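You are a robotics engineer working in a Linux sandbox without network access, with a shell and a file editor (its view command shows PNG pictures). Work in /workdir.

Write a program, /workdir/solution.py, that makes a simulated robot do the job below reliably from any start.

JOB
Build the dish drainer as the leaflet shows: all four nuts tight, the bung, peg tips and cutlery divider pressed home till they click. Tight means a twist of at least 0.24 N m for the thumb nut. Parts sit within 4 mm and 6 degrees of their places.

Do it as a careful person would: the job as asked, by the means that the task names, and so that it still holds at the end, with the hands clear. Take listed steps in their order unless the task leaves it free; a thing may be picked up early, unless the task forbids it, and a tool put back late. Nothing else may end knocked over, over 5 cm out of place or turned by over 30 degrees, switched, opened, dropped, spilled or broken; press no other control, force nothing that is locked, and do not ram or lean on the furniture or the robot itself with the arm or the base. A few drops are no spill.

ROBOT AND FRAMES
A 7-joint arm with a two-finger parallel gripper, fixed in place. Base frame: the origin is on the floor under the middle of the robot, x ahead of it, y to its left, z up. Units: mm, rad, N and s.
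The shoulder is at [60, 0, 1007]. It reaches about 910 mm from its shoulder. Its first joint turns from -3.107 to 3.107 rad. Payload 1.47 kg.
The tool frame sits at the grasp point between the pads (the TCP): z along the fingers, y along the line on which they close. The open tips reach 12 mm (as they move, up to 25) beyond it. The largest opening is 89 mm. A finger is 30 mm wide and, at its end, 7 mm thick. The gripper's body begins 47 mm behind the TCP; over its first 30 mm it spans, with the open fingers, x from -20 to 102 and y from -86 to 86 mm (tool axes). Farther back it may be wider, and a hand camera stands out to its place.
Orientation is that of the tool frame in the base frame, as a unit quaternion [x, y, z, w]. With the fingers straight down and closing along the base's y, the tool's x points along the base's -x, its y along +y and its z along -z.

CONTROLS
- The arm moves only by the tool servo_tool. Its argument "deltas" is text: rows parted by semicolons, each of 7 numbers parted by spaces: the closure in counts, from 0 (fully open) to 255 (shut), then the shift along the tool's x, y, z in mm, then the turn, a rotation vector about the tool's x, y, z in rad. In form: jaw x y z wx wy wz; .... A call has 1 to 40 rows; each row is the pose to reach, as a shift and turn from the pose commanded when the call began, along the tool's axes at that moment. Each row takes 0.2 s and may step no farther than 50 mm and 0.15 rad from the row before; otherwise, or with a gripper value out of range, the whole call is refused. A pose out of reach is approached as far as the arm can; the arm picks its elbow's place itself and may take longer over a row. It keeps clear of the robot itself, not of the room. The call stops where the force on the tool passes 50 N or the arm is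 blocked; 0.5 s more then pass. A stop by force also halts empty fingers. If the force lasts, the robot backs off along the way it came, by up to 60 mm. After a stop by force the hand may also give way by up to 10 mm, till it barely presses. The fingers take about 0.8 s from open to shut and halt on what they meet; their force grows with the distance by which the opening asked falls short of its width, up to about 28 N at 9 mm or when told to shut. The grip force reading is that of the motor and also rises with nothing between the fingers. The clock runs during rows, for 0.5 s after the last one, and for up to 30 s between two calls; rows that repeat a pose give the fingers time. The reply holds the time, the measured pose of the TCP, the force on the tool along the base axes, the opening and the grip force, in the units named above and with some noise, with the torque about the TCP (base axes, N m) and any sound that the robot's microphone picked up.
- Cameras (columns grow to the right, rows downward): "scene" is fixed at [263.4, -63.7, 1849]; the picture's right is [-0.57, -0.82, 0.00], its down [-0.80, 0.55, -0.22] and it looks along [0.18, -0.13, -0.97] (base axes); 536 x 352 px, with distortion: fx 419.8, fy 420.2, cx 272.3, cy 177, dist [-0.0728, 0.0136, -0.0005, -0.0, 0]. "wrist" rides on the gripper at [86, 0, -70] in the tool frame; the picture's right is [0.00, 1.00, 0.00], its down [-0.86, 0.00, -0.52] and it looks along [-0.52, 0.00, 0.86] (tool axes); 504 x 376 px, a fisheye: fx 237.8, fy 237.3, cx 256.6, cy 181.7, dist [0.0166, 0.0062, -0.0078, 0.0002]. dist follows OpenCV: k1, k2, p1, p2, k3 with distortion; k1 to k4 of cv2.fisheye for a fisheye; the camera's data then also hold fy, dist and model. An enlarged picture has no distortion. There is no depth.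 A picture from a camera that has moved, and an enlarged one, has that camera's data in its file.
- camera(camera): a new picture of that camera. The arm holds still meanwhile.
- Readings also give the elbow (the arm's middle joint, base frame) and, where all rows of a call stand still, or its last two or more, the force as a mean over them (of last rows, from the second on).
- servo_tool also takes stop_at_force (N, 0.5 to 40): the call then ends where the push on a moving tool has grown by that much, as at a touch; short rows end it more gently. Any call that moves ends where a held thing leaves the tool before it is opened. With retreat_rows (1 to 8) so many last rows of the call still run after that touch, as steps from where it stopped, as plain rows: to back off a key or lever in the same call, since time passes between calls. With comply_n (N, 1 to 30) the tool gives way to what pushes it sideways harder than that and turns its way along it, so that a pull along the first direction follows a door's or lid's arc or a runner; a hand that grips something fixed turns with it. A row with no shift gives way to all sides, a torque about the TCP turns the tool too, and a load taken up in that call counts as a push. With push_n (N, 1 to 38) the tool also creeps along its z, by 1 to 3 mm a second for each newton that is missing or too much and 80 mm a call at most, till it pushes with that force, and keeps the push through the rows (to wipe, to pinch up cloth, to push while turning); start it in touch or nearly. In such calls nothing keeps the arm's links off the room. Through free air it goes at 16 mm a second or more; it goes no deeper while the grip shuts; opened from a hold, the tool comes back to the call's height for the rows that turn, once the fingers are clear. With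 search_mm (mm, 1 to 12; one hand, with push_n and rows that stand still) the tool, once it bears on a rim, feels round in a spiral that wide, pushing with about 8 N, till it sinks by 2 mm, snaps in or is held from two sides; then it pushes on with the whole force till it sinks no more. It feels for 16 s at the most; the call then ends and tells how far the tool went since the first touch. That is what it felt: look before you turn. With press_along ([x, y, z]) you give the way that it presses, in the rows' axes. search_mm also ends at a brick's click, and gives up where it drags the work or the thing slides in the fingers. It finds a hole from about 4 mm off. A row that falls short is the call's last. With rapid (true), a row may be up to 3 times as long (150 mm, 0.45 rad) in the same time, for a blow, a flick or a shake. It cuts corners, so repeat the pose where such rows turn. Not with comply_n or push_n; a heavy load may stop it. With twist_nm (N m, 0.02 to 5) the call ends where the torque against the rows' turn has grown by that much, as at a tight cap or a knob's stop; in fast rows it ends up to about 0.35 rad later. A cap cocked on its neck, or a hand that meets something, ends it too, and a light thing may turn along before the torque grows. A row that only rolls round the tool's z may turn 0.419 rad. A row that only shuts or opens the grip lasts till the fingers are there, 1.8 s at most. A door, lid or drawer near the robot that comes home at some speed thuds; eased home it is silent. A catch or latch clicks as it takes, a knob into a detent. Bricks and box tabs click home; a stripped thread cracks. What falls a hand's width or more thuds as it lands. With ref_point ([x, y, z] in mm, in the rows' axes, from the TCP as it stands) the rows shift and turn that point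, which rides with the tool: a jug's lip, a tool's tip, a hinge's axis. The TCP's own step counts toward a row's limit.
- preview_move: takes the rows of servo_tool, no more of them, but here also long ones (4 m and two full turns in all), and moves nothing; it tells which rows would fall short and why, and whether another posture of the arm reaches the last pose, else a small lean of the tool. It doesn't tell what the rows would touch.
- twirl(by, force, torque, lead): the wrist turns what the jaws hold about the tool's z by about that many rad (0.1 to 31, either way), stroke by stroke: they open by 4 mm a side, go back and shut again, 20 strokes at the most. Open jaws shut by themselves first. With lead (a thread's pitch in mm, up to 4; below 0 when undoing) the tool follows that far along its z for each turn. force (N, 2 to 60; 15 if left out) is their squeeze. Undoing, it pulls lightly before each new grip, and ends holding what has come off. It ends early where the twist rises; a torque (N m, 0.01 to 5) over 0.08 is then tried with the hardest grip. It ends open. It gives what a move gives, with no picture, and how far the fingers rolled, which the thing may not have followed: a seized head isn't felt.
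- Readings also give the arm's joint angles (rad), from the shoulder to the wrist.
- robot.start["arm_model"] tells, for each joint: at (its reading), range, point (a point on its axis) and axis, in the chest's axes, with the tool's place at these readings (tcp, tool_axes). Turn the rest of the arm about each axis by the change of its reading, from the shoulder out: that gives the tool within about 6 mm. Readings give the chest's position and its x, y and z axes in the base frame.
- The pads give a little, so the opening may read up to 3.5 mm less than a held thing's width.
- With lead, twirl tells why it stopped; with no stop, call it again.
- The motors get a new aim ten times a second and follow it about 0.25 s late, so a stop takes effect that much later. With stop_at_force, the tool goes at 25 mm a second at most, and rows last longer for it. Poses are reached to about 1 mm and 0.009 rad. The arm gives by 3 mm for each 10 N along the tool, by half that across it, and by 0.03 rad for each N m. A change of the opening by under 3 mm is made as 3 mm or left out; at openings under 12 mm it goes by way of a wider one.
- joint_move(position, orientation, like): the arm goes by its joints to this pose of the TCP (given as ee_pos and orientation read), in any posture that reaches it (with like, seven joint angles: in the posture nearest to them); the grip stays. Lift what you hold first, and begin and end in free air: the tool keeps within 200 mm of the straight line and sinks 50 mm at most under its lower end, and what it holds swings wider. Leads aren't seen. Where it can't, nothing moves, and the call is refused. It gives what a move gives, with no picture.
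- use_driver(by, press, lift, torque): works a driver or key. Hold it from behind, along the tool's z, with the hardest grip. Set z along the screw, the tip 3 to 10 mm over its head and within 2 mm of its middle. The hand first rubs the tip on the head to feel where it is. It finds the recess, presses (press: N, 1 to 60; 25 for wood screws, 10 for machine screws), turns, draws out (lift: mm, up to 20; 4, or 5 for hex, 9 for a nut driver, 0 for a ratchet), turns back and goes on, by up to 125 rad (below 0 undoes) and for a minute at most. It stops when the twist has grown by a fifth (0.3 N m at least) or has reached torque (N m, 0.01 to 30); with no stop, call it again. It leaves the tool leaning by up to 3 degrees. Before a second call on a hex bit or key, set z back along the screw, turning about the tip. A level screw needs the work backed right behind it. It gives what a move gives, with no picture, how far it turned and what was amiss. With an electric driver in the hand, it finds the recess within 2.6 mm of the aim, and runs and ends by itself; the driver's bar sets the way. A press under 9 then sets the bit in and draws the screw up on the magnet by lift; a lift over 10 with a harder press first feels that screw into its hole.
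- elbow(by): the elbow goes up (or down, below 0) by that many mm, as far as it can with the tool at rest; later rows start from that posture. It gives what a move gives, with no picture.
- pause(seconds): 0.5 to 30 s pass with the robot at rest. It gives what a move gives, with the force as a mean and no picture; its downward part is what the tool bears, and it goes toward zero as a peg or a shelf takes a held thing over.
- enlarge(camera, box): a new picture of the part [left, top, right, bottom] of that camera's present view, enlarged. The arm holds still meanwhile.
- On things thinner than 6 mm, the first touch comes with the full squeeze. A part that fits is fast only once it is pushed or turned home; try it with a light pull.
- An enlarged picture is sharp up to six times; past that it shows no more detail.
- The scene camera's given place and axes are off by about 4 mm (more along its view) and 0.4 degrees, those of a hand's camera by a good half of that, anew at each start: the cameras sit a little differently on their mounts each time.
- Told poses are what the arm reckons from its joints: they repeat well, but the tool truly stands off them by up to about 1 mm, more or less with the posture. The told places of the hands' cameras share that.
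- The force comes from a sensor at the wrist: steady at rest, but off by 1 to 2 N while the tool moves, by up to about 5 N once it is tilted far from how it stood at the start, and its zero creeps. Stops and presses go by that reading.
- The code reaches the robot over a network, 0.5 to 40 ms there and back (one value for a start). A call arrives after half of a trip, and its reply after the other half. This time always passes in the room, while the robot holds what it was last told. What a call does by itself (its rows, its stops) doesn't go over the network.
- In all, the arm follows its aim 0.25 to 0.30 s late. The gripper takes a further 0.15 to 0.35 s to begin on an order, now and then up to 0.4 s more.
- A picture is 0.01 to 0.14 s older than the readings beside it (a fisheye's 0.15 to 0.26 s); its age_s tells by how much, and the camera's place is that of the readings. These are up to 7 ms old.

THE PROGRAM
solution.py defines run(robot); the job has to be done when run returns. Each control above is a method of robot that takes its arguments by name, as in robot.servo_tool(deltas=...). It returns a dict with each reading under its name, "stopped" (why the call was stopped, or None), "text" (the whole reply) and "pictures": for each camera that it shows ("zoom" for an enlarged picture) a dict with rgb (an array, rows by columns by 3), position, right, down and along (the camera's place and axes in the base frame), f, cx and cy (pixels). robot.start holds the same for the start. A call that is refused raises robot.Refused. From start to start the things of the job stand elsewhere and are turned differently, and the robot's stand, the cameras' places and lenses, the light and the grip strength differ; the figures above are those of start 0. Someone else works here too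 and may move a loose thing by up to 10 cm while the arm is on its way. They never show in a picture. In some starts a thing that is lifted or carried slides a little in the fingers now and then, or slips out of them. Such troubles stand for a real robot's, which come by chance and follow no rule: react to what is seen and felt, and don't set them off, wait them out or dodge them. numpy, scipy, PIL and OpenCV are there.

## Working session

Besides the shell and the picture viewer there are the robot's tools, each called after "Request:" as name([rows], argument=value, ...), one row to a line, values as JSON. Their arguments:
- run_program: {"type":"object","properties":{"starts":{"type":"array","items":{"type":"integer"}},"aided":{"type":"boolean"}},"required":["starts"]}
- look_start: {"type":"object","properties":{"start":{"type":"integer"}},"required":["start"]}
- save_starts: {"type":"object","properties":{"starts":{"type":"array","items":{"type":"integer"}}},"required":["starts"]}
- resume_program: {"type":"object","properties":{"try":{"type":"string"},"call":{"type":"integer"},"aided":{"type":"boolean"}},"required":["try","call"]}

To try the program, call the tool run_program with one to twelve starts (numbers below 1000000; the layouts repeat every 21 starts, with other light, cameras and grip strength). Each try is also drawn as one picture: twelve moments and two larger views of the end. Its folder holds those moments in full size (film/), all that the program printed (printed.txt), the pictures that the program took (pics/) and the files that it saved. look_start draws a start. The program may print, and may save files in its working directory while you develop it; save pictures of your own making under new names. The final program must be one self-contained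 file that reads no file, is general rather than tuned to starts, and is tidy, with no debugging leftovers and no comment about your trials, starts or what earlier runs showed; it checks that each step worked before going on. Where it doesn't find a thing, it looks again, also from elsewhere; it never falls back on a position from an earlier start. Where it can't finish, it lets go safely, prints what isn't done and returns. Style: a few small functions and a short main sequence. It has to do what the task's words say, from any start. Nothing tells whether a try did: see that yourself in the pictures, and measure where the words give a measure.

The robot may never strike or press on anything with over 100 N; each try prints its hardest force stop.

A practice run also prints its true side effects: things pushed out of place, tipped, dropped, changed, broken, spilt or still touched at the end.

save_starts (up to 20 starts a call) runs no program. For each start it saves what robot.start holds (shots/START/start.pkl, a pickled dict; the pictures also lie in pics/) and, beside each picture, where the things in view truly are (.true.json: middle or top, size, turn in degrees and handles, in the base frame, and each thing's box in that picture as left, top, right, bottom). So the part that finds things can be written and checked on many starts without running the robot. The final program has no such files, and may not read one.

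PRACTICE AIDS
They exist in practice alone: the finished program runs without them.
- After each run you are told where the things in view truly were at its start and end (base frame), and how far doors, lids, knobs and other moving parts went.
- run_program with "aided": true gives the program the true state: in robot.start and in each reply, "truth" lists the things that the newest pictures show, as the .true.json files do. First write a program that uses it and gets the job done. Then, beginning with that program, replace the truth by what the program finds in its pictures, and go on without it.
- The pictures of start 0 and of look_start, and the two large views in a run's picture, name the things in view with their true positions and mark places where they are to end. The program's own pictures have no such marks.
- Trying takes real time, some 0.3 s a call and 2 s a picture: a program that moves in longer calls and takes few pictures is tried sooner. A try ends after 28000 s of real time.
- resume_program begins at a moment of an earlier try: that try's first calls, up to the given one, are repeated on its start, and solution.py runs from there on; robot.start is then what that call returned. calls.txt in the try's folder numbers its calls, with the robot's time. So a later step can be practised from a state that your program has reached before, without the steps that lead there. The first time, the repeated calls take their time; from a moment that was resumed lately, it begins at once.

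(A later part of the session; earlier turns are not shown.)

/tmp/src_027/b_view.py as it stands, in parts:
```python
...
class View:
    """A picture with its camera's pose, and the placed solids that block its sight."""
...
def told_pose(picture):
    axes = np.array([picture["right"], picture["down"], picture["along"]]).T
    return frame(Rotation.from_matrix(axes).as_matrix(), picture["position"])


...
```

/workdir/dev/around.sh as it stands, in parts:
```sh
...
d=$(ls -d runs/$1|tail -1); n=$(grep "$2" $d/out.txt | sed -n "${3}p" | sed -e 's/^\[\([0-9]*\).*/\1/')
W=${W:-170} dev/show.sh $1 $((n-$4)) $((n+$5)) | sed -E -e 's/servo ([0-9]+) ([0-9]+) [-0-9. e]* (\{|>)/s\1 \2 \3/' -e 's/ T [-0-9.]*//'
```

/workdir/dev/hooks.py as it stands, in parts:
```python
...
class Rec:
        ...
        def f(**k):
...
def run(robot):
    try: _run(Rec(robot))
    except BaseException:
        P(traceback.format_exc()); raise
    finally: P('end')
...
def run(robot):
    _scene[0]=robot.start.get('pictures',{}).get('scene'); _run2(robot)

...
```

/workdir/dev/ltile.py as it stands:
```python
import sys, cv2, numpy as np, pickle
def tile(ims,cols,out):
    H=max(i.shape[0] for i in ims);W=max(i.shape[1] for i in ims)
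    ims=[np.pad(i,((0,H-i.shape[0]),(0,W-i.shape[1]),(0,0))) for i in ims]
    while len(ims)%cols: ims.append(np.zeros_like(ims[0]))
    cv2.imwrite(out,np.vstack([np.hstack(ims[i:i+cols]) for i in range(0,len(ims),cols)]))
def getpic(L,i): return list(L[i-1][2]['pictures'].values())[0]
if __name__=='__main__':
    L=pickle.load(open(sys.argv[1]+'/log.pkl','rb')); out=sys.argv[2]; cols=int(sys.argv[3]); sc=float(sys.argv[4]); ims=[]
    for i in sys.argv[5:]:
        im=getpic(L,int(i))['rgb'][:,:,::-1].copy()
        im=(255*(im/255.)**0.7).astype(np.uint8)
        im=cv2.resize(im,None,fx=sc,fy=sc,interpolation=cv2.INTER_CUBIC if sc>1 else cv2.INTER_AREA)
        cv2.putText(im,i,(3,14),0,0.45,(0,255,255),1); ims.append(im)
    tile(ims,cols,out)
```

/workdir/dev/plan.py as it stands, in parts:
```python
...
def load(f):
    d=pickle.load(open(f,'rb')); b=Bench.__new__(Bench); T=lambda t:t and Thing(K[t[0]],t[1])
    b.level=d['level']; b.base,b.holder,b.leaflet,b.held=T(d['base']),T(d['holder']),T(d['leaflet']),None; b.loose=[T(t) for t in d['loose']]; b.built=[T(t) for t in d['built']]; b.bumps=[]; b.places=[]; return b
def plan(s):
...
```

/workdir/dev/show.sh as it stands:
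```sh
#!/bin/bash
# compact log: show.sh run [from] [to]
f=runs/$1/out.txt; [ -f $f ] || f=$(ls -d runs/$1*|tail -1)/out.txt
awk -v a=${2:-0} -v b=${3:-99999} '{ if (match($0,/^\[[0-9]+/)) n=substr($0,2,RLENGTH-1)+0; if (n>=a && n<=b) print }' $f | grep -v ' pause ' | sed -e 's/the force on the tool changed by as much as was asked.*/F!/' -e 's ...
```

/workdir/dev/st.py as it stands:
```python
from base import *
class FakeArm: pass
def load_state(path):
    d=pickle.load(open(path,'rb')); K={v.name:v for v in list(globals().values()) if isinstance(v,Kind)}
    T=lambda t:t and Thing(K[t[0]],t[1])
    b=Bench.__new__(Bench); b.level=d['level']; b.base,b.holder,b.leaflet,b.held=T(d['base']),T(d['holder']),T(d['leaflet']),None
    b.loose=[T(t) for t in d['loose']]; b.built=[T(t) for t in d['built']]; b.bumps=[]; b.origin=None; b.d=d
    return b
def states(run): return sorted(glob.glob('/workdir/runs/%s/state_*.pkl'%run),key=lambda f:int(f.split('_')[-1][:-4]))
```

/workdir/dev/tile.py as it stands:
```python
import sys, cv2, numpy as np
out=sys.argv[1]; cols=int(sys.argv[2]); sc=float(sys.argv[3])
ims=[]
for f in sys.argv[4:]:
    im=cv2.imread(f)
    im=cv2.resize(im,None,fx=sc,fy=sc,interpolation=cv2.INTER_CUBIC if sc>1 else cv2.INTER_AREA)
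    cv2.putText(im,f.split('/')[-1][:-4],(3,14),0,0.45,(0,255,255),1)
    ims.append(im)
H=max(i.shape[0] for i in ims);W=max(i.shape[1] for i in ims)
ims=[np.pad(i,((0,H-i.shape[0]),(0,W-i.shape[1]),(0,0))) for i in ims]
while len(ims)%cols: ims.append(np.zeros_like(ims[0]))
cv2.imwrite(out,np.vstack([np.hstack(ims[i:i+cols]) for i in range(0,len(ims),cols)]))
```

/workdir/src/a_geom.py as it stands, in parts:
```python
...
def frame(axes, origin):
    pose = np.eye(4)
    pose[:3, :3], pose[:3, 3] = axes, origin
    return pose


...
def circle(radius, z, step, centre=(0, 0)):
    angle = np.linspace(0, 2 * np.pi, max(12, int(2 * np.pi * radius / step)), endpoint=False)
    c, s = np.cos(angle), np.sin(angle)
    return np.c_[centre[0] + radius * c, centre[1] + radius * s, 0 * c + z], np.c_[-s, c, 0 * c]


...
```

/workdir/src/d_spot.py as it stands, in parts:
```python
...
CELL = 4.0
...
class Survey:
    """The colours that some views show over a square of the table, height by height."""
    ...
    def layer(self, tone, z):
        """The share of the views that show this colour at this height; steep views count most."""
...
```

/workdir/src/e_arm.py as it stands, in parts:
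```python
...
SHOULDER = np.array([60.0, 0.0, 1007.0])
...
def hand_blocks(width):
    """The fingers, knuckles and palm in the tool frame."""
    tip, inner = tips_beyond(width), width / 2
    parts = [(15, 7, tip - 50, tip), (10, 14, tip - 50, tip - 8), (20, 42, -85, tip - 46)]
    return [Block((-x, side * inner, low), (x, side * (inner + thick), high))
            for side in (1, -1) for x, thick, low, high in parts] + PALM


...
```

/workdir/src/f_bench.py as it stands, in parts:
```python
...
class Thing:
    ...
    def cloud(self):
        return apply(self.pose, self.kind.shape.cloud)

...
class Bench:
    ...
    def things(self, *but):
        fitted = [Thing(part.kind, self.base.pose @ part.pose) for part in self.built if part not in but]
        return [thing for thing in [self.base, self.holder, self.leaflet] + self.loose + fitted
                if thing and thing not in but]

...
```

```bash
cd /workdir; W=200 dev/show.sh 028_start46 672 716 | sed -E -e 's/servo ([0-9]+) ([0-9]+) [-0-9. e]* (\{|>)/s\1 \2 \3/' -e 's/ T [-0-9.]*//'; tail -20 runs/028_start46/printed.txt | cut -c1-200
```

```text
[672 1046]    s3 162 > 437.6 410.3 922.3 F -0.2 -0.2 0.4 w 32.8
[674 1047]    fit inspect TIP [196] 0.88 at [437.85 410.32 859.26] d [-0.15 -0.12  1.36] [0.24 0.69 0.  ] 0.1s
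[674 1047] STATE step 17 tip
[674 1047]    chose tip [614. -90. 740.] polar [561.39  -0.16   0.    -0.  ] at [ 0.  0. 28.] 0.9s
[675 1049]    s1 162 > 438.1 410.9 929.8 F 0.0 -0.4 -0.1 w 32.8
[676 1053]    s16 148 > 615.1 -90.7 891.8 F -0.3 -0.2 0.3 w 36.8
[678 1054]    stock gone [] lack [] [197] 0.1s
[678 1054]    chose tip [614. -91. 740.] polar [561.35  -0.16   0.    -0.  ] at [ 0.  0. 28.] 0.8s
[679 1057]    s5 148 > 614.4 -90.3 796.4 F -0.2 0.1 0.1 w 36.8
[681 1058]    fit sight TIP [198] 0.84 at [614.1  -90.51 739.9 ] d [0.13 0.19 0.  ] [ 0. -0.  0.] 0.1s
[682 1059]    s1 148 > 614.4 -90.0 790.6 F -0.1 -0.3 0.5 w 36.8
[683 1059]    s1 148 > 614.8 -91.1 790.7 F -0.2 -0.4 0.4 w 36.8
[684 1061]    s5 148 {'stop_at_force': 8} > 614.6 -91.5 767.1 F -0.3 -0.1 0.4 w 36.8
[685 1062]    s1 255 > 614.6 -91.5 767.2 F -0.4 0.0 0.3 w 18.0
[686 1064]    s3 255 > 614.3 -91.4 792.1 F -0.5 -0.2 0.6 w 18.0
[686 1064]    WAY tip corners 2 n 36 z [24, 26, 26, 26, 26, 26, 26, 26, 26, 34, 51, 140] 150
[687 1069]    s40 255 > 523.6 -18.3 794.1 F -0.3 -0.4 0.2 w 0.0 heard: thud stopped in row 8: the held thing left the tool; the commanded pose is now 
[688 1070] PRINT trying again: the tip slipped out of the fingers
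[689 1072]    s3 255 > 523.5 -17.9 889.5 F -0.5 -0.2 0.2 w 0.0
[690 1073]    s6 0 > 405.6 -67.0 1039.3 F -0.4 -0.4 0.1 w 88.8
[693 1076]    s4 0 > 410.2 40.2 1039.3 F -0.4 -0.2 0.2 w 88.8
[695 1077]    stock gone [] lack ['tip'] [199, 200] 3.7s
[695 1077] PRINT trying again: no tip is to be seen
[696 1084]    s14 0 > 357.4 -376.0 1120.1 F 0.0 -0.1 0.3 w 88.8
[699 1088]    s10 0 > 531.3 -95.1 1119.8 F -0.4 -0.3 0.1 w 88.8
[702 1092]    s10 0 > 481.5 230.1 1119.4 F 0.0 -0.4 0.2 w 88.4
[705 1095]    s10 0 > 233.9 447.7 1120.5 F 0.2 -0.3 0.2 w 88.8
[707 1096]    stock gone [] lack ['tip'] [201, 202, 203, 204] 3.9s
[708 1103]    s10 0 > 364.3 207.1 909.0 F -0.2 0.0 0.4 w 88.8
[712 1106]    s5 0 > 261.5 308.7 909.4 F -0.1 -0.2 0.2 w 88.8
[715 1107]    fit any_poses TIP [205] 0.21 at [383.12 294.13 754.62] d [ 3.03 -3.03  0.  ] [ 0. -0. -0.] 0.1s
[715 1107]    fit any_poses TIP [206] 0.18 at [380.39 297.71 754.62] d [ 0.3   0.54 -0.  ] [-0.  0.  0.] 0.1s
[715 1107]    fit any_poses TIP [207] 0.21 at [383.12 294.13 754.62] d [ 3.03 -3.03  0.  ] [ 0. -0. -0.] 0.0s
[715 1107]    fit any_poses TIP [208] 0.18 at [380.39 297.71 754.62] d [ 0.3   0.54 -0.  ] [-0.  0.  0.] 0.0s
[715 1107]    fit any_poses TIP [209] 0.21 at [383.42 294.29 754.94] d [ 2.01 -2.15 -0.  ] [ 0. -0. -0.] 0.0s
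[715 1107]    fit any_poses TIP [210] 0.14 at [380.35 297.9  754.94] d [-1.06  1.46 -0.  ] [0. 0. 0.] 0.0s
[715 1107]    fit any_poses TIP [211] 0.22 at [383.87 293.56 755.47] d [ 2.29 -2.36  0.  ] [ 0.  0. -0.] 0.0s
[715 1107]    fit any_poses TIP [212] 0.22 at [380.13 297.25 755.47] d [-1.45  1.32 -0.  ] [ 0. -0.  0.] 0.0s
[715 1107]    fit any_poses TIP [213] 0.24 at [375.25 302.58 760.38] d [-0.41  0.28  0.  ] [ 0. -0. -0.] 0.0s
[715 1107]    fit any_poses TIP [214] 0.17 at [374.43 303.8  760.38] d [-1.23  1.5  -0.  ] [-0.  0.  0.] 0.0s
[715 1107]    fit any_poses TIP [215] 0.39 at [357.77 272.18 758.64] d [ 0.27 -0.26  0.  ] [0. 0. 0.] 0.0s
[715 1107]    fit any_poses TIP [216] 0.48 at [357.72 272.45 758.64] d [0.23 0.01 0.  ] [ 0. -0. -0.] 0.0s
[715 1107]    fit any_poses TIP [217] 0.21 at [386.79 293.34 759.57] d [ 0.82 -0.92 -0.  ] [-0. -0. -0.] 0.0s
[715 1107]    fit any_poses TIP [218] 0.25 at [384.32 295.81 759.57] d [-1.64  1.55  0.  ] [ 0. -0.  0.] 0.0s
[715 1107]    fit any_poses TIP [219] 0.13 at [371.35 295.64 759.53] d [ 0.09 -0.15 -0.  ] [ 0. -0. -0.] 0.0s
[715 1107]    fit any_poses TIP [220] 0.18 at [371.32 293.52 759.53] d [ 0.06 -2.26  0.  ] [-0.  0. -0.] 0.0s
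[715 1107]    fit any_poses TIP [221] 0.07 at [356.73 321.07 763.27] d [-0.46 -0.49  0.  ] [ 0. -0.  0.] 0.0s
[715 1107]    fit any_poses TIP [222] 0.02 at [354.53 322.24 763.27] d [-2.66  0.68 -0.  ] [-0.  0. -0.] 0.0s
[715 1107]    fit any_poses TIP [223] 0.05 at [371.16 334.92 762.71] d [-0.21  1.78  0.  ] [ 0. -0.  0.] 0.0s
[715 1107]    fit any_poses TIP [224] 0.06 at [371.77 331.2  762.71] d [ 0.4  -1.93  0.  ] [ 0. -0. -0.] 0.0s
[715 1107]    fit any_poses TIP [225] 0.05 at [367.15 319.68 765.39] d [-2.89 -0.09  0.  ] [ 0.  0. -0.] 0.0s
[715 1107]    fit any_poses TIP [226] 0.18 at [367.69 320.37 765.39] d [-2.35  0.6  -0.  ] [ 0. -0.  0.] 0.0s
[715 1107]    fit any_poses TIP [227] 0.31 at [378.34 298.94 773.4 ] d [-0.12  0.17  0.  ] [-0. -0. -0.] 0.0s
[715 1107]    fit any_poses TIP [228] 0.24 at [380.16 300.49 773.4 ] d [ 1.7   1.72 -0.  ] [ 0.  0. -0.] 0.0s
[715 1107]    fit any_poses TIP [229] 0.85 at [355.98 291.76 763.29] d [0.12 0.21 0.  ] [-0. -0.  0.] 0.0s
[715 1107]    fit any_poses TIP [230] 0.92 at [355.53 291.83 763.29] d [-0.33  0.28 -0.  ] [ 0. -0. -0.] 0.0s
[715 1107]    fit any_poses TIP [231] 0.28 at [369.76 293.07 763.3 ] d [ 0.52 -0.6   0.  ] [ 0.  0. -0.] 0.0s
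[715 1107]    fit any_poses TIP [232] 0.29 at [367.39 295.57 763.3 ] d [-1.85  1.9   0.  ] [0. 0. 0.] 0.0s
[715 1107]    fit any_poses TIP [233] 0.05 at [367.45 319.18 765.49] d [-2.57 -0.4   0.  ] [ 0.  0. -0.] 0.0s
[715 1107]    fit any_poses TIP [234] 0.19 at [367.23 320.2  765.49] d [-2.79  0.62  0.  ] [0. 0. 0.] 0.0s
[715 1107]    fit any_poses TIP [235] 0.44 at [358.72 326.13 767.55] d [-1.83 -1.79  0.  ] [ 0.  0. -0.] 0.0s
[715 1107]    fit any_poses TIP [236] 0.21 at [360.56 327.93 767.55] d [ 0.01  0.01 -0.  ] [-0. -0.  0.] 0.0s
[715 1107]    fit any_poses TIP [237] 0.45 at [362.25 324.89 768.2 ] d [ 0.3  -1.64  0.  ] [ 0. -0. -0.] 0.0s
[715 1107]    fit any_poses TIP [238] 0.21 at [360.27 327.68 768.2 ] d [-1.68  1.16  0.  ] [ 0.  0. -0.] 0.0s
[715 1107]    fit any_poses TIP [239] 0.27 at [354.96 278.63 777.16] d [-1.55  1.65  0.  ] [0. 0. 0.] 0.0s
[715 1107]    fit any_poses TIP [240] 0.30 at [357.13 276.02 777.16] d [ 0.62 -0.97 -0.  ] [-0.  0. -0.] 0.0s
[715 1107]    fit any_poses TIP [241] 0.01 at [369.59 331.98 769.04] d [ 0.83  0.86 -0.  ] [-0. -0.  0.] 0.0s
[715 1107]    fit any_poses TIP [242] 0.07 at [368.56 331.24 769.04] d [-0.2   0.13 -0.  ] [-0. -0.  0.] 0.0s
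[715 1107]    fit any_poses TIP [243] 0.06 at [360.77 320.61 769.48] d [-0.42 -0.57 -0.  ] [ 0. -0. -0.] 0.0s
[715 1107]    fit any_poses TIP [244] 0.02 at [359.92 322.49 769.48] d [-1.28  1.31  0.  ] [-0.  0. -0.] 0.0s
[715 1107]    fit any_poses TIP [245] 0.01 at [369.74 332.15 769.73] d [0.73 1.24 0.  ] [ 0. -0.  0.] 0.0s
[715 1107]    fit any_poses TIP [246] 0.07 at [368.9  330.92 769.73] d [-0.1   0.01 -0.  ] [-0. -0.  0.] 0.0s
[715 1107]    fit any_poses TIP [247] 0.06 at [365.63 321.73 772.69] d [ 1.34  0.04 -0.  ] [ 0. -0.  0.] 0.0s
[715 1107]    fit any_poses TIP [248] 0.07 at [363.86 320.46 772.69] d [-0.43 -1.23 -0.  ] [ 0.  0. -0.] 0.0s
[715 1107]    fit any_poses TIP [249] 0.12 at [383.72 293.13 776.31] d [ 1.63 -1.66 -0.  ] [-0. -0.  0.] 0.0s
[715 1107]    fit any_poses TIP [250] 0.19 at [385.01 294.34 776.31] d [ 2.92 -0.44  0.  ] [ 0. -0. -0.] 0.0s
[715 1107]    fit any_poses TIP [251] 0.18 at [379.66 297.13 774.5 ] d [-0.02 -0.01 -0.  ] [0. 0. 0.] 0.0s
[715 1107]    fit any_poses TIP [252] 0.17 at [377.03 299.26 774.5 ] d [-2.66  2.12  0.  ] [-0. -0. -0.] 0.0s
[715 1107]    fit any_poses TIP [253] 0.23 at [384.1  292.93 775.82] d [ 2.11 -2.09  0.  ] [0. 0. 0.] 0.0s
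[715 1107]    fit any_poses TIP [254] 0.16 at [380.32 296.94 775.82] d [-1.67  1.92 -0.  ] [ 0. -0. -0.] 0.0s
[715 1107]    fit any_poses TIP [255] 0.23 at [384.1  292.93 775.82] d [ 2.11 -2.09  0.  ] [0. 0. 0.] 0.0s
[715 1107]    fit any_poses TIP [256] 0.16 at [380.32 296.94 775.82] d [-1.67  1.92 -0.  ] [ 0. -0. -0.] 0.0s
[715 1107]    COLOUR tip 0.00 of 144
[715 1107]    EXAMINE tip [362. 308.] None 9.7s ('0.86', [257, 258])
[715 1107] PRINT trying again: no tip is to be seen
[716 1120]    s13 0 > 72.5 640.1 1049.4 F 0.0 -0.3 0.3 w 88.8
trying again: no tip is to be seen
trying again: no tip is to be seen
trying again: no tip is to be seen
trying again: no tip is to be seen
trying again: no tip is to be seen
trying again: no tip is to be seen
trying again: no tip is to be seen
trying again: no tip is to be seen
trying again: no tip is to be seen
trying again: no tip is to be seen
trying again: no tip is to be seen
trying again: the tip is out of reach or hemmed in
trying again: no tip is to be seen
trying again: no tip is to be seen
trying again: no tip is to be seen
trying again: no tip is to be seen
trying again: no tip is to be seen
trying again: no tip is to be seen
trying again: no tip is to be seen
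stopped: the tip could not be fitted; not done: tip, cup, divider
```

View /workdir/runs/028_start46/film.png

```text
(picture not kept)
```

```bash
cd /workdir; python3 dev/tile.py /tmp/t.png 2 1.2 runs/028_start46/fits/197.jpg runs/028_start46/fits/199.jpg runs/028_start46/fits/200.jpg runs/028_start46/fits/202.jpg; cat dev/ways.py; cat dev/base.py; ls shots | tr '\n' ' '
```

```text
# offline: plan every step from the first saved state and draw the carry routes
exec(open('/workdir/dev/plan.py').read().split("def plan(")[0])
import time
class FakeArm:
    def follow(s,poses): s.poses=poses; return True
def plan(s):
    f=sorted(glob.glob(f'/workdir/runs/{s}/state_*.pkl'),key=lambda n:int(n.split('_')[-1][:-4]))[0]; b=load(f); o=[]
    im=np.full((1500,1000,3),255,np.uint8); px=lambda p:(int(p[0]),int(750-p[1]))
    for t in b.things():
        for p in t.cloud[::2]: cv2.circle(im,px(p),1,(170,170,170),-1)
    b.arm=a=FakeArm(); b.arrive=lambda *x:None; T=0
    for step in PLAN:
        parts=[p for p in b.loose if p.kind is step.kind]; k=step.kind
        if not parts: o.append(k.name+'?'); continue
        cost,g,part=min((best_grasp(b,p,b.base.pose@step.seat)+(p,) for p in parts),key=first)
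        b.loose.remove(part)
        if g is None: o.append(k.name+'INF')
        else:
            a.aim=a.tool=shift(z=24)@stance(part)@g; a.width=k.width; a.joints=[0]*6+[to_polar(a.aim)[3]]; b.held=Thing(k,inv(g))
            seat=best_seat(k,b.base.pose@step.seat,b.room(),k.period,g)[1]; t=time.process_time()
            b.carry(shift(z=step.entry+22)@seat@g); T+=time.process_time()-t
            room=b.room(); cl=k.shape.cloud
            gap=min(min(room.gaps(p,hand_blocks(k.width)+[CAMERA]).min(),room.tree.query(apply(p@inv(g),cl))[0].min()) for p in a.poses[4:] or a.poses)
            P=np.array([(p@inv(g))[:3,3] for p in a.poses]); z=P[:,2]-b.level; st=[stretch(p) for p in a.poses]; wr=max(abs(to_polar(p)[3]) for p in a.poses)
            for p,q,h in zip(P,P[1:],z): cv2.line(im,px(p),px(q),(0,160,0) if h<42 else (0,160,255) if h<75 else (0,0,255),2)
            if gap<4: print(k.name,[(i,p[:3,3].round().tolist(),to_polar(p)[[1,3,5]].round(1).tolist(),int(room.gaps(p,hand_blocks(k.width)+[CAMERA]).argmin()),int(room.gaps(p,hand_blocks(k.width)+[CAMERA]).min())) for i,p in enumerate(a.poses) if room.gaps(p,hand_blocks(k.width)+[CAMERA]).min()<4][:5])
            x=(' c%.0f'%cost if cost>12 else '')+(' off' if k is RAIL and abs(g[0,3])>30 else '')+(' GAP%.0f'%gap if gap<8 else '')+(' ST%.0f-%.0f'%(min(st),max(st)) if min(st)<152 or max(st)>646 else '')+(' W%.1f'%wr if wr>2.65 else '')+(' Z%.0f'%z.max() if z.max()>(165 if k not in (BUNG,RAIL,NUT,CUP) else 75) else '')
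            if x: o.append(k.name+x)
            b.held=None
        b.built.append(Thing(k,step.seat))
    cv2.circle(im,px(SHOULDER),55,(0,0,0),2); cv2.imwrite('/tmp/way_%s.png'%s,im)
    return s+' %.0fs: '%T+'; '.join(o)
if __name__=='__main__':
    from multiprocessing import Pool
    for l in Pool(2).imap(plan,[s for s in sys.argv[1:] if glob.glob(f"/workdir/runs/{s}/state_*.pkl")]): print(l,flush=True)
import pickle,sys,glob,json,time
for _f in sorted(glob.glob('/workdir/src/*.py')): exec(compile(open(_f).read(),_f,'exec'))
sys.path.insert(0,'/workdir/dev')
from ltile import tile,getpic
np.set_printoptions(precision=2,suppress=True,linewidth=170)
def overlay(view,items,sc=1,gam=0.7,text=''):
    im=(255*(view.rgb[:,:,::-1]/255.)**gam).astype(np.uint8)
    im=cv2.resize(im,None,fx=sc,fy=sc,interpolation=cv2.INTER_CUBIC)
    for k,(sh,po) in enumerate(items):
        p,w,_=seen_outline(view,sh,po)
        for u in (view.project(apply(po,p))+.5)*sc-.5:
            cv2.circle(im,(int(u[0]*16),int(u[1]*16)),8,[(0,0,255),(0,255,255),(255,0,255),(0,255,0)][k%4],-1,cv2.LINE_AA,4)
    cv2.putText(im,text,(3,14),0,0.45,(0,255,255),1)
    return im
def loadfit(path,dc=0):
    vs,name,expected,pose,last=pickle.load(open(path,'rb')); tool=frame(Rotation.from_quat(last['orientation']).as_matrix(),last['ee_pos']); out=[]
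    for d in vs:
        v=View(dict(rgb=d['rgb'],f=1,cx=0,cy=0),d['pose'],[(b,tool) for b in hand_blocks(last['grip_width'])]); v.focal,v.centre,v.lens=d['focal'],d['centre']+(dc if d['lens'] is not None else 0),d['lens']; out.append(v)
    return out,globals().get(name),expected,pose,tool
def residuals(v,shape,pose,span=3):
    o=[]
    for k,so in enumerate(shape.solids):
        sub=Shape([so],shape.step); p,w,_=seen_outline(v.behind(shape.placed(pose)),sub,pose)
        if len(p)<10: continue
        q=refine([v.behind(shape.placed(pose))],sub,pose,pose,np.array([3,3,0,0,0,0]),pose) ; o.append((k,len(p),(inv(pose)@q)[:2,3].round(1).tolist()))
    return o
0 1 10 11 12 13 14 15 16 17 18 19 2 20 21 22 23 24 25 26 27 28 29 3 30 31 32 33 34 35 36 37 38 39 4 5 6 7 8 9 
```

View /tmp/t.png

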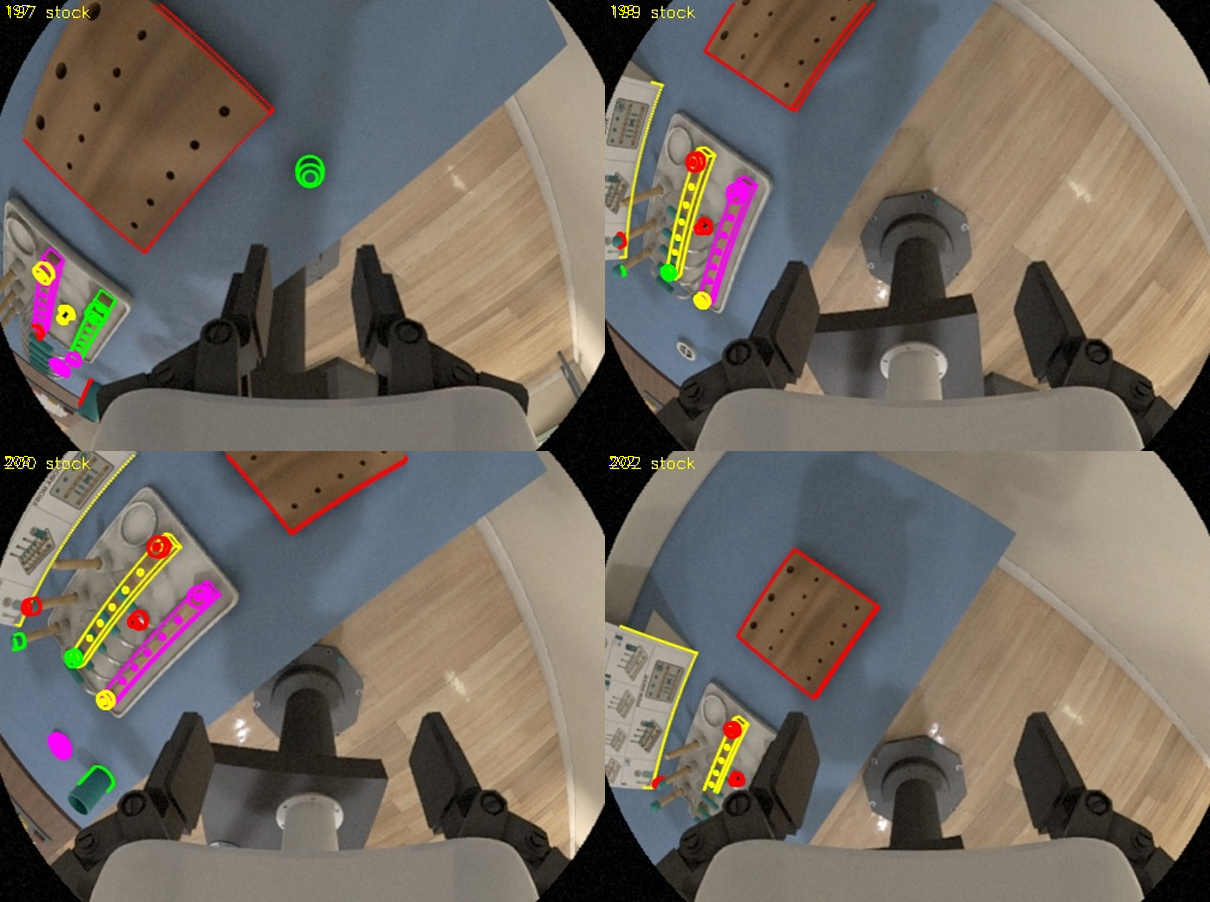

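```bash
cd /workdir; cat dev/ltile.py | head -30; sed -n 1,30p dev/sv.py; cat dev/plan.py | head -20; ls runs/028_start46/pics | head -8; ls runs | grep -E '^02[2-8]' | tr '\n' ' '
```

```text
import sys, cv2, numpy as np, pickle
def tile(ims,cols,out):
    H=max(i.shape[0] for i in ims);W=max(i.shape[1] for i in ims)
    ims=[np.pad(i,((0,H-i.shape[0]),(0,W-i.shape[1]),(0,0))) for i in ims]
    while len(ims)%cols: ims.append(np.zeros_like(ims[0]))
    cv2.imwrite(out,np.vstack([np.hstack(ims[i:i+cols]) for i in range(0,len(ims),cols)]))
def getpic(L,i): return list(L[i-1][2]['pictures'].values())[0]
if __name__=='__main__':
    L=pickle.load(open(sys.argv[1]+'/log.pkl','rb')); out=sys.argv[2]; cols=int(sys.argv[3]); sc=float(sys.argv[4]); ims=[]
    for i in sys.argv[5:]:
        im=getpic(L,int(i))['rgb'][:,:,::-1].copy()
        im=(255*(im/255.)**0.7).astype(np.uint8)
        im=cv2.resize(im,None,fx=sc,fy=sc,interpolation=cv2.INTER_CUBIC if sc>1 else cv2.INTER_AREA)
        cv2.putText(im,i,(3,14),0,0.45,(0,255,255),1); ims.append(im)
    tile(ims,cols,out)
# offline survey of the first sweep of some runs, against the places found later in those runs
from st import *
import re
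def one(run):
    fs=sorted(glob.glob('/workdir/runs/%s/pics/*wrist.png'%run))
    def pic(f):
        p=json.load(open(f[:-4]+'.json')); p['rgb']=cv2.imread(f)[:,:,::-1].copy(); return p
    p0=pic(fs[0]); t=frame(np.array([[0,-.86,-.52],[1,0,0],[0,-.52,.86]]),(86,0,-70)); t=frame(Rotation.from_matrix(t[:3,:3]).as_matrix(),t[:3,3])
    views=[]
    for f in fs[1:5]:
        p=pic(f); c=told_pose(p); views.append(View(p,c,[(b,c@inv(t)) for b in hand_blocks(88.8)]))
    ref=load_state(states(run)[0])
    b=Bench.__new__(Bench); b.level=737.; b.base=b.holder=b.leaflet=b.held=None; b.loose=[]; b.built=[]; b.bumps=[]
    g=globals() if False else survey.__globals__; g['sweep']=lambda bench:views
    try: survey(b)
    except Trouble as e: return run+' '+str(e)
    o=[]
    for th in b.things():
        d=min([apart(th.pose,r.pose) for r in ref.things() if r.kind is th.kind]+[999])
        if d>15: o.append('%s at %s off %.0f'%(th.kind.name,th.pose[:2,3].round(),d))
    return '%s lack %s leaflet %s %s'%(run,[(k.name,b.lacking(k),ref.lacking(k)) for k in LOOSE if b.lacking(k)],bool(b.leaflet),o)
if __name__=='__main__':
    from multiprocessing import Pool
    for l in Pool(8).map(one,sys.argv[1:]): print(l)
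# offline planning of all steps from the first saved state of some runs
exec(open('/workdir/dev/base.py').read())
K={v.name:v for v in list(globals().values()) if isinstance(v,Kind)}
def load(f):
    d=pickle.load(open(f,'rb')); b=Bench.__new__(Bench); T=lambda t:t and Thing(K[t[0]],t[1])
    b.level=d['level']; b.base,b.holder,b.leaflet,b.held=T(d['base']),T(d['holder']),T(d['leaflet']),None; b.loose=[T(t) for t in d['loose']]; b.built=[T(t) for t in d['built']]; b.bumps=[]; b.places=[]; return b
def plan(s):
    f=sorted(glob.glob(f'/workdir/runs/{s}/state_*.pkl'),key=lambda n:int(n.split('_')[-1][:-4]))[0]; b=load(f); o=[]
    for step in PLAN:
        parts=[p for p in b.loose if p.kind is step.kind]
        if not parts: o.append(step.kind.name+'?'); continue
        cost,g,part=min((best_grasp(b,p,b.base.pose@step.seat)+(p,) for p in parts),key=first)
        if g is None: o.append(step.kind.name+'INF')
        else:
            po=to_polar(g@SAME) ; pit=to_twist(inv(downward(heading(g)))@g)[3:]
            x=''+(' p%.2f'%pit[1] if abs(pit[1])>0.05 else '')+(' r%.2f'%pit[0] if abs(pit[0])>0.05 else '')+(' high' if step.kind is HOOP and g[2,3]>104 else '')+(' off' if step.kind is RAIL and abs(g[0,3])>30 else '')
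            rc=recline(stance(part)@g); x+=(' REC%.2f'%rc if rc>0.5 else '')
            if x or cost>8: o.append('%s %.0f%s'%(step.kind.name,cost,x))
        b.loose.remove(part); b.built.append(Thing(step.kind,step.seat))
    return s+': '+'; '.join(o)
000_scene.json
000_scene.png
000_wrist.json
000_wrist.png
007_wrist.json
007_wrist.png
011_wrist.json
011_wrist.png
022_start1 022_start10 022_start11 022_start16 022_start17 022_start19 022_start2 022_start20 022_start3 022_start5 022_start7 022_start9 023_start20 024_start20 025_start21 025_start23 025_start26 025_start33 026_start20 027_start42 027_start46 027_start48 027_start50 027_start52 027_start54 027_start55 027_start56 027_start57 027_start59 027_start60 027_start62 028_start42 028_start43 028_start44 028_start45 028_start46 028_start47 028_start54 028_start56 028_start57 028_start59 
```

```bash
cd /workdir/dev; cat > tab.py <<'E'
# offline: the table's outline from the first sweep, drawn in the base's frame
exec(open('/workdir/dev/plan.py').read().split("def plan(")[0])
def sweep_views(run):
    fs=sorted(glob.glob('/workdir/runs/%s/pics/*wrist.png'%run))
    def pic(f):
        p=json.load(open(f[:-4]+'.json')); p['rgb']=cv2.imread(f)[:,:,::-1].copy(); return p
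    t=frame(np.array([[0,-.86,-.52],[1,0,0],[0,-.52,.86]]),(86,0,-70)); t=frame(Rotation.from_matrix(t[:3,:3]).as_matrix(),t[:3,3])
    return [View(p,told_pose(p),[(b,told_pose(p)@inv(t)) for b in hand_blocks(88.8)]) for p in map(pic,fs[1:5])]
def first_state(s): return load(sorted(glob.glob(f'/workdir/runs/{s}/state_*.pkl'),key=lambda n:int(n.split('_')[-1][:-4]))[0])
def one(run):
    b=first_state(run); S=Survey(sweep_views(run),np.r_[SHOULDER[:2]+(350,0),737.],800)
    im=np.dstack([S.layer('table',0)*200+55*S.table]*3).astype(np.uint8)
    px=lambda p:np.round((p[...,:2]-S.cells[0,0,:2])/CELL).astype(int)
    for t in b.things():
        for u in px(t.cloud[::3]): cv2.circle(im,tuple(int(a) for a in u),0,(0,0,255),-1)
    cv2.circle(im,tuple(int(a) for a in px(SHOULDER)),8,(0,255,0),1)
    cv2.putText(im,run[4:],(3,14),0,0.45,(0,255,255),1)
    return im[20:380,40:380]
if __name__=='__main__':
    from multiprocessing import Pool
    tile(Pool(2).map(one,sys.argv[1:]),4,'/tmp/t.png')
E
python3 tab.py 022_start1 022_start10 022_start11 022_start16 022_start17 022_start19 022_start2 022_start20 028_start42 028_start45 028_start46 028_start57
```

```text
(no output)
```

View /tmp/t.png

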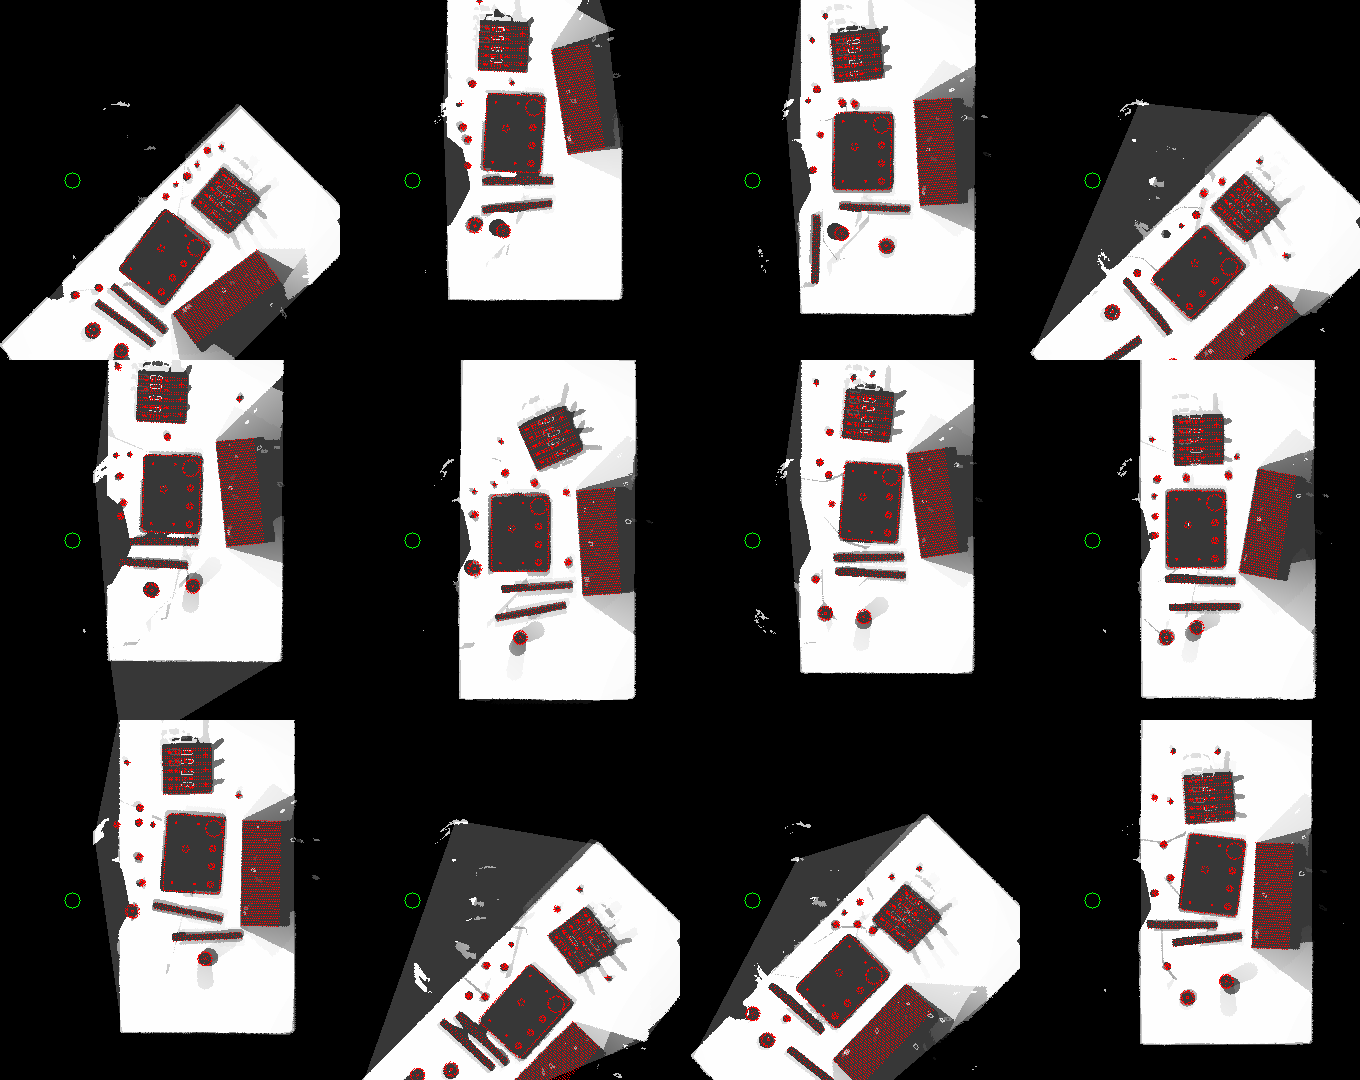

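```bash
cd /workdir; for r in runs/02[2-8]*; do grep -B3 'slipped out' $r/out.txt | grep -E 'left the tool|w 0\.' | sed -E -e 's/servo ([0-9]+) ([0-9]+) [-0-9. e]* (\{|>)/s\1 \2 \3/' -e 's/ T [-0-9.]*//' -e 's/ J[-0-9.,]*//' -e 's/F [-0-9. ]* w/w/' -e 's/; the commanded.*//' -e "s|^|${r#runs/} |" | cut -c1-140; done | head -50; W=150 dev/show.sh 028_start57 628 650 | grep -v any_poses | sed -E -e 's/servo ([0-9]+) ([0-9]+) [-0-9. e]* (\{|>)/s\1 \2 \3/' -e 's/ T [-0-9.]*//'
```

```text
022_start20 [132 190]    s13 255 > 327.5 -239.5 910.4 w 0.0 stopped in row 1: the held thing left the tool
022_start20 [133 191]    pause {'seconds': 0.5} > 327.4 -239.4 910.2 w 0.0
024_start20 [625 925]    s3 255 > 322.9 -22.0 889.8 w 0.0 stopped in row 3: the held thing left the tool
024_start20 [626 926]    pause {'seconds': 0.5} > 323.1 -22.0 889.8 w 0.0
025_start21 [42 78]    s1 255 > 273.6 -36.5 870.4 w 0.0
025_start21 [149 298]    s3 255 > 626.6 -195.6 911.1 w 0.0 stopped in row 3: the held thing left the tool
025_start21 [150 299]    pause {'seconds': 0.5} > 626.7 -195.6 911.3 w 0.0
025_start21 [267 544]    s29 255 > 420.8 -49.8 911.3 w 0.0 heard: thud, thud, thud, thud stopped in row 14: the held thing left the tool
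025_start21 [268 545]    pause {'seconds': 0.5} > 420.9 -49.9 911.6 w 0.0
025_start21 [346 682]    s1 255 > 526.3 20.8 893.9 w 0.0
025_start23 [42 82]    s1 255 > 373.2 -151.4 882.3 w 0.0 heard: thud, thud
025_start23 [145 299]    s5 255 > 414.7 -171.1 1025.9 w 0.0 stopped in row 4: the held thing left the tool
025_start23 [146 300]    pause {'seconds': 0.5} > 414.7 -171.0 1026.3 w 0.0
025_start23 [317 684]    s1 255 > 519.2 116.9 835.8 w 0.0
025_start26 [46 83]    s1 255 > 469.0 84.7 821.2 w 0.0
025_start26 [128 199]    s1 255 > 502.4 349.0 893.3 w 0.0
025_start26 [221 326]    s1 255 > 418.9 367.1 893.4 w 0.0
025_start26 [293 436]    s1 255 > 595.2 55.9 913.2 w 0.0
025_start26 [347 519]    s1 255 > 711.0 -31.8 978.0 w 0.0
025_start26 [418 633]    s1 255 > 495.6 268.3 985.2 w 0.0
025_start26 [473 710]    s1 255 > 578.6 200.9 985.6 w 0.0 heard: thud, thud
025_start26 [599 911]    s1 255 > 661.3 275.0 992.0 w 0.0
025_start26 [662 1005]    s1 255 > 774.3 33.7 992.7 w 0.0
025_start26 [753 1150]    s1 255 > 648.0 209.3 912.1 w 0.0
025_start26 [815 1230]    s1 255 > 840.4 -29.7 895.5 w 0.0
025_start26 [865 1286]    s1 255 > 599.7 373.7 974.1 w 0.0
025_start26 [1008 1503]    s1 255 > 97.6 547.2 869.6 w 0.0
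025_start33 [45 86]    s1 255 > 503.3 53.4 865.1 w 0.0
025_start33 [222 391]    s1 255 > 424.4 458.2 895.0 w 0.0
025_start33 [312 510]    s1 255 > 355.6 379.4 895.0 w 0.0
025_start33 [356 572]    s1 255 > 325.2 379.9 915.1 w 0.0 heard: thud, thud
025_start33 [416 674]    s1 255 > 550.7 338.5 987.2 w 0.0
025_start33 [471 754]    s1 255 > 608.5 189.3 986.9 w 0.0
025_start33 [552 879]    s1 255 > 633.0 106.8 951.7 w 0.0
025_start33 [595 947]    s1 255 > 590.1 175.8 848.5 w 0.0
025_start33 [596 948]    s3 255 > 590.7 175.7 873.1 w 0.0
025_start33 [694 1109]    s1 255 > 706.4 196.1 935.9 w 0.0
025_start33 [836 1344]    s1 255 > 679.2 249.9 993.2 w 0.0
025_start33 [932 1489]    s1 255 > 731.5 315.4 921.3 w 0.0
025_start33 [982 1549]    s1 255 > 896.3 119.6 898.1 w 0.0
027_start46 [708 1052]    s12 255 > 58.2 451.8 1009.7 w 34.8 heard: thud stopped in row 12: the held thing left the tool
027_start46 [709 1053]    pause {'seconds': 0.5} > 58.2 451.8 1009.7 w 0.0 heard: thud, thud
027_start50 [340 533]    s3 255 > 258.6 -314.3 793.0 w 0.0 stopped in row 3: the held thing left the tool
027_start54 [73 120]    s4 255 > 246.3 494.4 792.1 w 0.0 stopped in row 4: the held thing left the tool
027_start54 [604 877]    s17 255 > 734.2 289.6 930.2 w 0.0 heard: thud stopped in row 6: the held thing left the tool
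027_start54 [605 878]    pause {'seconds': 0.5} > 734.3 290.0 929.9 w 0.0
027_start54 [902 1346]    s5 255 > 228.3 637.5 851.3 w 0.0 heard: thud stopped in row 4: the held thing left the tool
027_start54 [903 1347]    pause {'seconds': 0.5} > 228.6 637.5 851.6 w 0.0
027_start56 [120 193]    s9 255 > 261.8 384.1 850.0 w 0.0 stopped in row 5: the held thing left the tool
027_start56 [121 194]    pause {'seconds': 0.5} > 261.8 384.1 850.0 w 0.0
[628 933]    fit sight TIP [157] 0.94 at [ 381.13 -597.32  739.9 ] d [-0.24 -0.28  0.  ] [-0. -0. -0.] 0.1s
[629 934]    s1 148 > 380.0 -597.2 790.9 F -0.3 -0.5 1.1 w 37.0
[630 935]    s1 148 > 381.4 -597.2 790.7 F -0.4 -0.5 0.4 w 37.0
[631 937]    s5 148 {'stop_at_force': 8} > 381.4 -597.0 767.7 F -0.6 -0.6 0.7 w 37.0
[632 938]    s1 255 > 381.4 -597.0 767.8 F -0.4 -0.5 0.6 w 18.5
[633 939]    s4 255 > 381.1 -597.2 790.9 F -0.3 -0.5 0.1 w 18.5
[633 939]    WAY tip corners 1 n 35 z [24, 26, 32, 32, 32, 32, 32, 32, 34, 119, 140, 140] 150
[634 944]    s40 255 > 431.5 -540.1 799.3 F -0.5 -0.7 0.4 w 0.0 stopped in row 5: the held thing le
[635 946] PRINT trying again: the tip slipped out of the fingers
[636 947]    s3 255 > 431.6 -540.0 890.0 F -0.3 -0.7 0.4 w 0.0
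[637 949]    s6 0 > 319.4 -479.1 1039.5 F -0.8 -0.7 0.4 w 88.8
[640 951]    s4 0 > 415.6 -413.3 1039.3 F -1.0 -0.6 0.5 w 88.8
[642 952]    stock gone [] lack [] [158, 159] 0.4s
[642 952]    chose tip [ 340. -599.  740.] polar [661.34  -0.09   0.     0.  ] at [ 0.  0. 28.] 1.5s
[643 956]    s8 148 > 339.9 -599.4 889.9 F 0.3 -0.7 0.8 w 37.3
[645 958]    stock gone [] lack [] [160] 0.2s
[645 958]    chose tip [ 342. -599.  740.] polar [662.14  -0.08  -0.     0.  ] at [ 0.  0. 28.] 1.5s
[646 961]    s5 148 > 342.2 -598.6 796.0 F -0.3 -0.6 0.8 w 37.3
[648 962]    fit sight TIP [161] 0.26 at [ 341.73 -602.2   739.9 ] d [-0.74 -3.33  0.  ] [-0.  0. -0.] 0.1s
[648 962] PRINT trying again: the tip is not as it was
[649 963]    s3 148 > 342.5 -598.3 890.8 F -0.3 -0.4 0.6 w 37.3
[650 965]    s6 0 > 241.9 -519.9 1040.3 F -0.7 -0.7 0.3 w 88.8
```

```bash
cd /workdir; W=150 dev/show.sh 028_start54 124 140 | grep -v any_poses | sed -E -e 's/servo ([0-9]+) ([0-9]+) [-0-9. e]* (\{|>)/s\1 \2 \3/' -e 's/ T [-0-9.]*//'; echo; W=190 dev/show.sh 028_start57 66 82 | grep -v any_poses | sed -E -e 's/servo ([0-9]+) ([0-9]+) [-0-9. e]* (\{|>)/s\1 \2 \3/' -e 's/ T [-0-9.]*//'
```

```text
[124 196]    fit sight NUT [38] 0.80 at [305.44 270.96 739.7 ] d [0.14 0.06 0.  ] [ 0. -0.  0.] 0.1s
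[125 197]    s1 135 > 305.4 271.0 786.2 F 0.5 0.0 -0.2 w 41.5
[126 198]    s4 135 {'stop_at_force': 8} > 305.5 270.7 768.3 F 0.6 0.0 -0.6 w 41.5
[127 200]    s1 255 > 305.3 270.6 768.2 F 0.3 0.3 -0.4 w 25.8
[128 201]    s3 255 > 304.9 270.4 792.3 F 0.6 0.1 -1.1 w 25.8
[128 201]    WAY nut corners 0 n 16 z [24, 26, 26, 26, 26, 32, 43, 43, 43, 43, 43, 43, 43, 54, 54, 64] 64
[129 204]    s15 255 > 342.0 354.9 810.9 F 0.3 0.0 -0.3 w 0.0 stopped in row 6: the held thing left the 
[130 206] PRINT trying again: the nut slipped out of the fingers
[131 206]    s2 255 > 341.9 355.2 889.4 F 0.6 -0.3 -0.8 w 0.0
[132 208]    s6 0 > 311.1 232.3 1039.9 F 0.7 0.2 -0.4 w 88.7
[135 211]    s4 0 > 229.0 298.1 1039.4 F 0.4 0.1 -0.5 w 88.7
[137 212]    stock gone [] lack [] [39, 40] 0.5s
[137 212]    chose nut [323. 281. 740.] polar [384.69   0.03  -0.    -0.  ] at [-0.  0. 28.] 2.3s
[138 216]    s6 135 > 322.2 281.2 890.2 F 0.4 0.4 -0.3 w 41.5
[140 217]    stock gone [] lack [] [41] 0.2s
[140 217]    chose nut [380. 229. 740.] polar [393.59   0.1   -0.     0.  ] at [-0.  0. 28.] 2.2s

[66 105]    s1 163 > 519.3 158.1 787.1 F 0.1 -0.2 0.3 w 32.0
[67 106]    s4 163 {'stop_at_force': 8} > 519.5 158.0 768.4 F 0.1 0.3 0.7 w 32.0
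[68 107]    s1 255 > 519.3 157.8 768.1 F 0.2 0.1 0.3 w 24.1
[69 109]    s3 255 > 518.7 157.7 792.8 F 0.0 -0.2 0.1 w 23.1
[70 110] PRINT trying again: the rail slipped out of the fingers
[70 110]    chose rail [519. 158. 740.] polar [485.39   0.44   0.    -0.  ] at [-0. -0. 28.] 0.3s
[71 110]    s3 255 > 519.2 157.9 800.7 F 0.0 0.1 -0.1 w 0.0 stopped in row 1: the held thing left the tool; the commanded pose is now the measured one
[72 111] PRINT trying again: the arm did not get to its goal
[72 111]    chose rail [519. 158. 740.] polar [485.39   0.44   0.    -0.  ] at [-0. -0. 28.] 0.3s
[73 113]    s3 255 > 518.6 157.7 890.4 F 0.2 0.3 0.1 w 0.0
[74 114]    s2 163 > 518.7 157.8 890.6 F 0.1 -0.1 0.2 w 32.0
[76 115]    stock gone [] lack [] [19] 0.7s
[76 115]    chose rail [518. 147. 740.] polar [480.62   0.44   0.    -0.  ] at [-0. -0. 28.] 0.3s
[77 118]    s5 163 > 517.0 146.8 792.1 F -0.2 0.1 0.1 w 32.0
[79 118]    fit sight RAIL [20] 0.98 at [517.41 146.5  739.9 ] d [-0.2  -0.43 -0.  ] [ 0.   -0.    0.02] 0.2s
[80 120]    s1 163 > 517.4 146.0 787.9 F 0.1 0.0 0.3 w 32.0
[81 120]    s1 163 > 517.9 147.6 787.9 F -0.2 -0.1 0.1 w 32.0
[82 122]    s4 163 {'stop_at_force': 8} > 517.9 147.1 768.4 F 0.2 -0.2 0.3 w 32.0
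```

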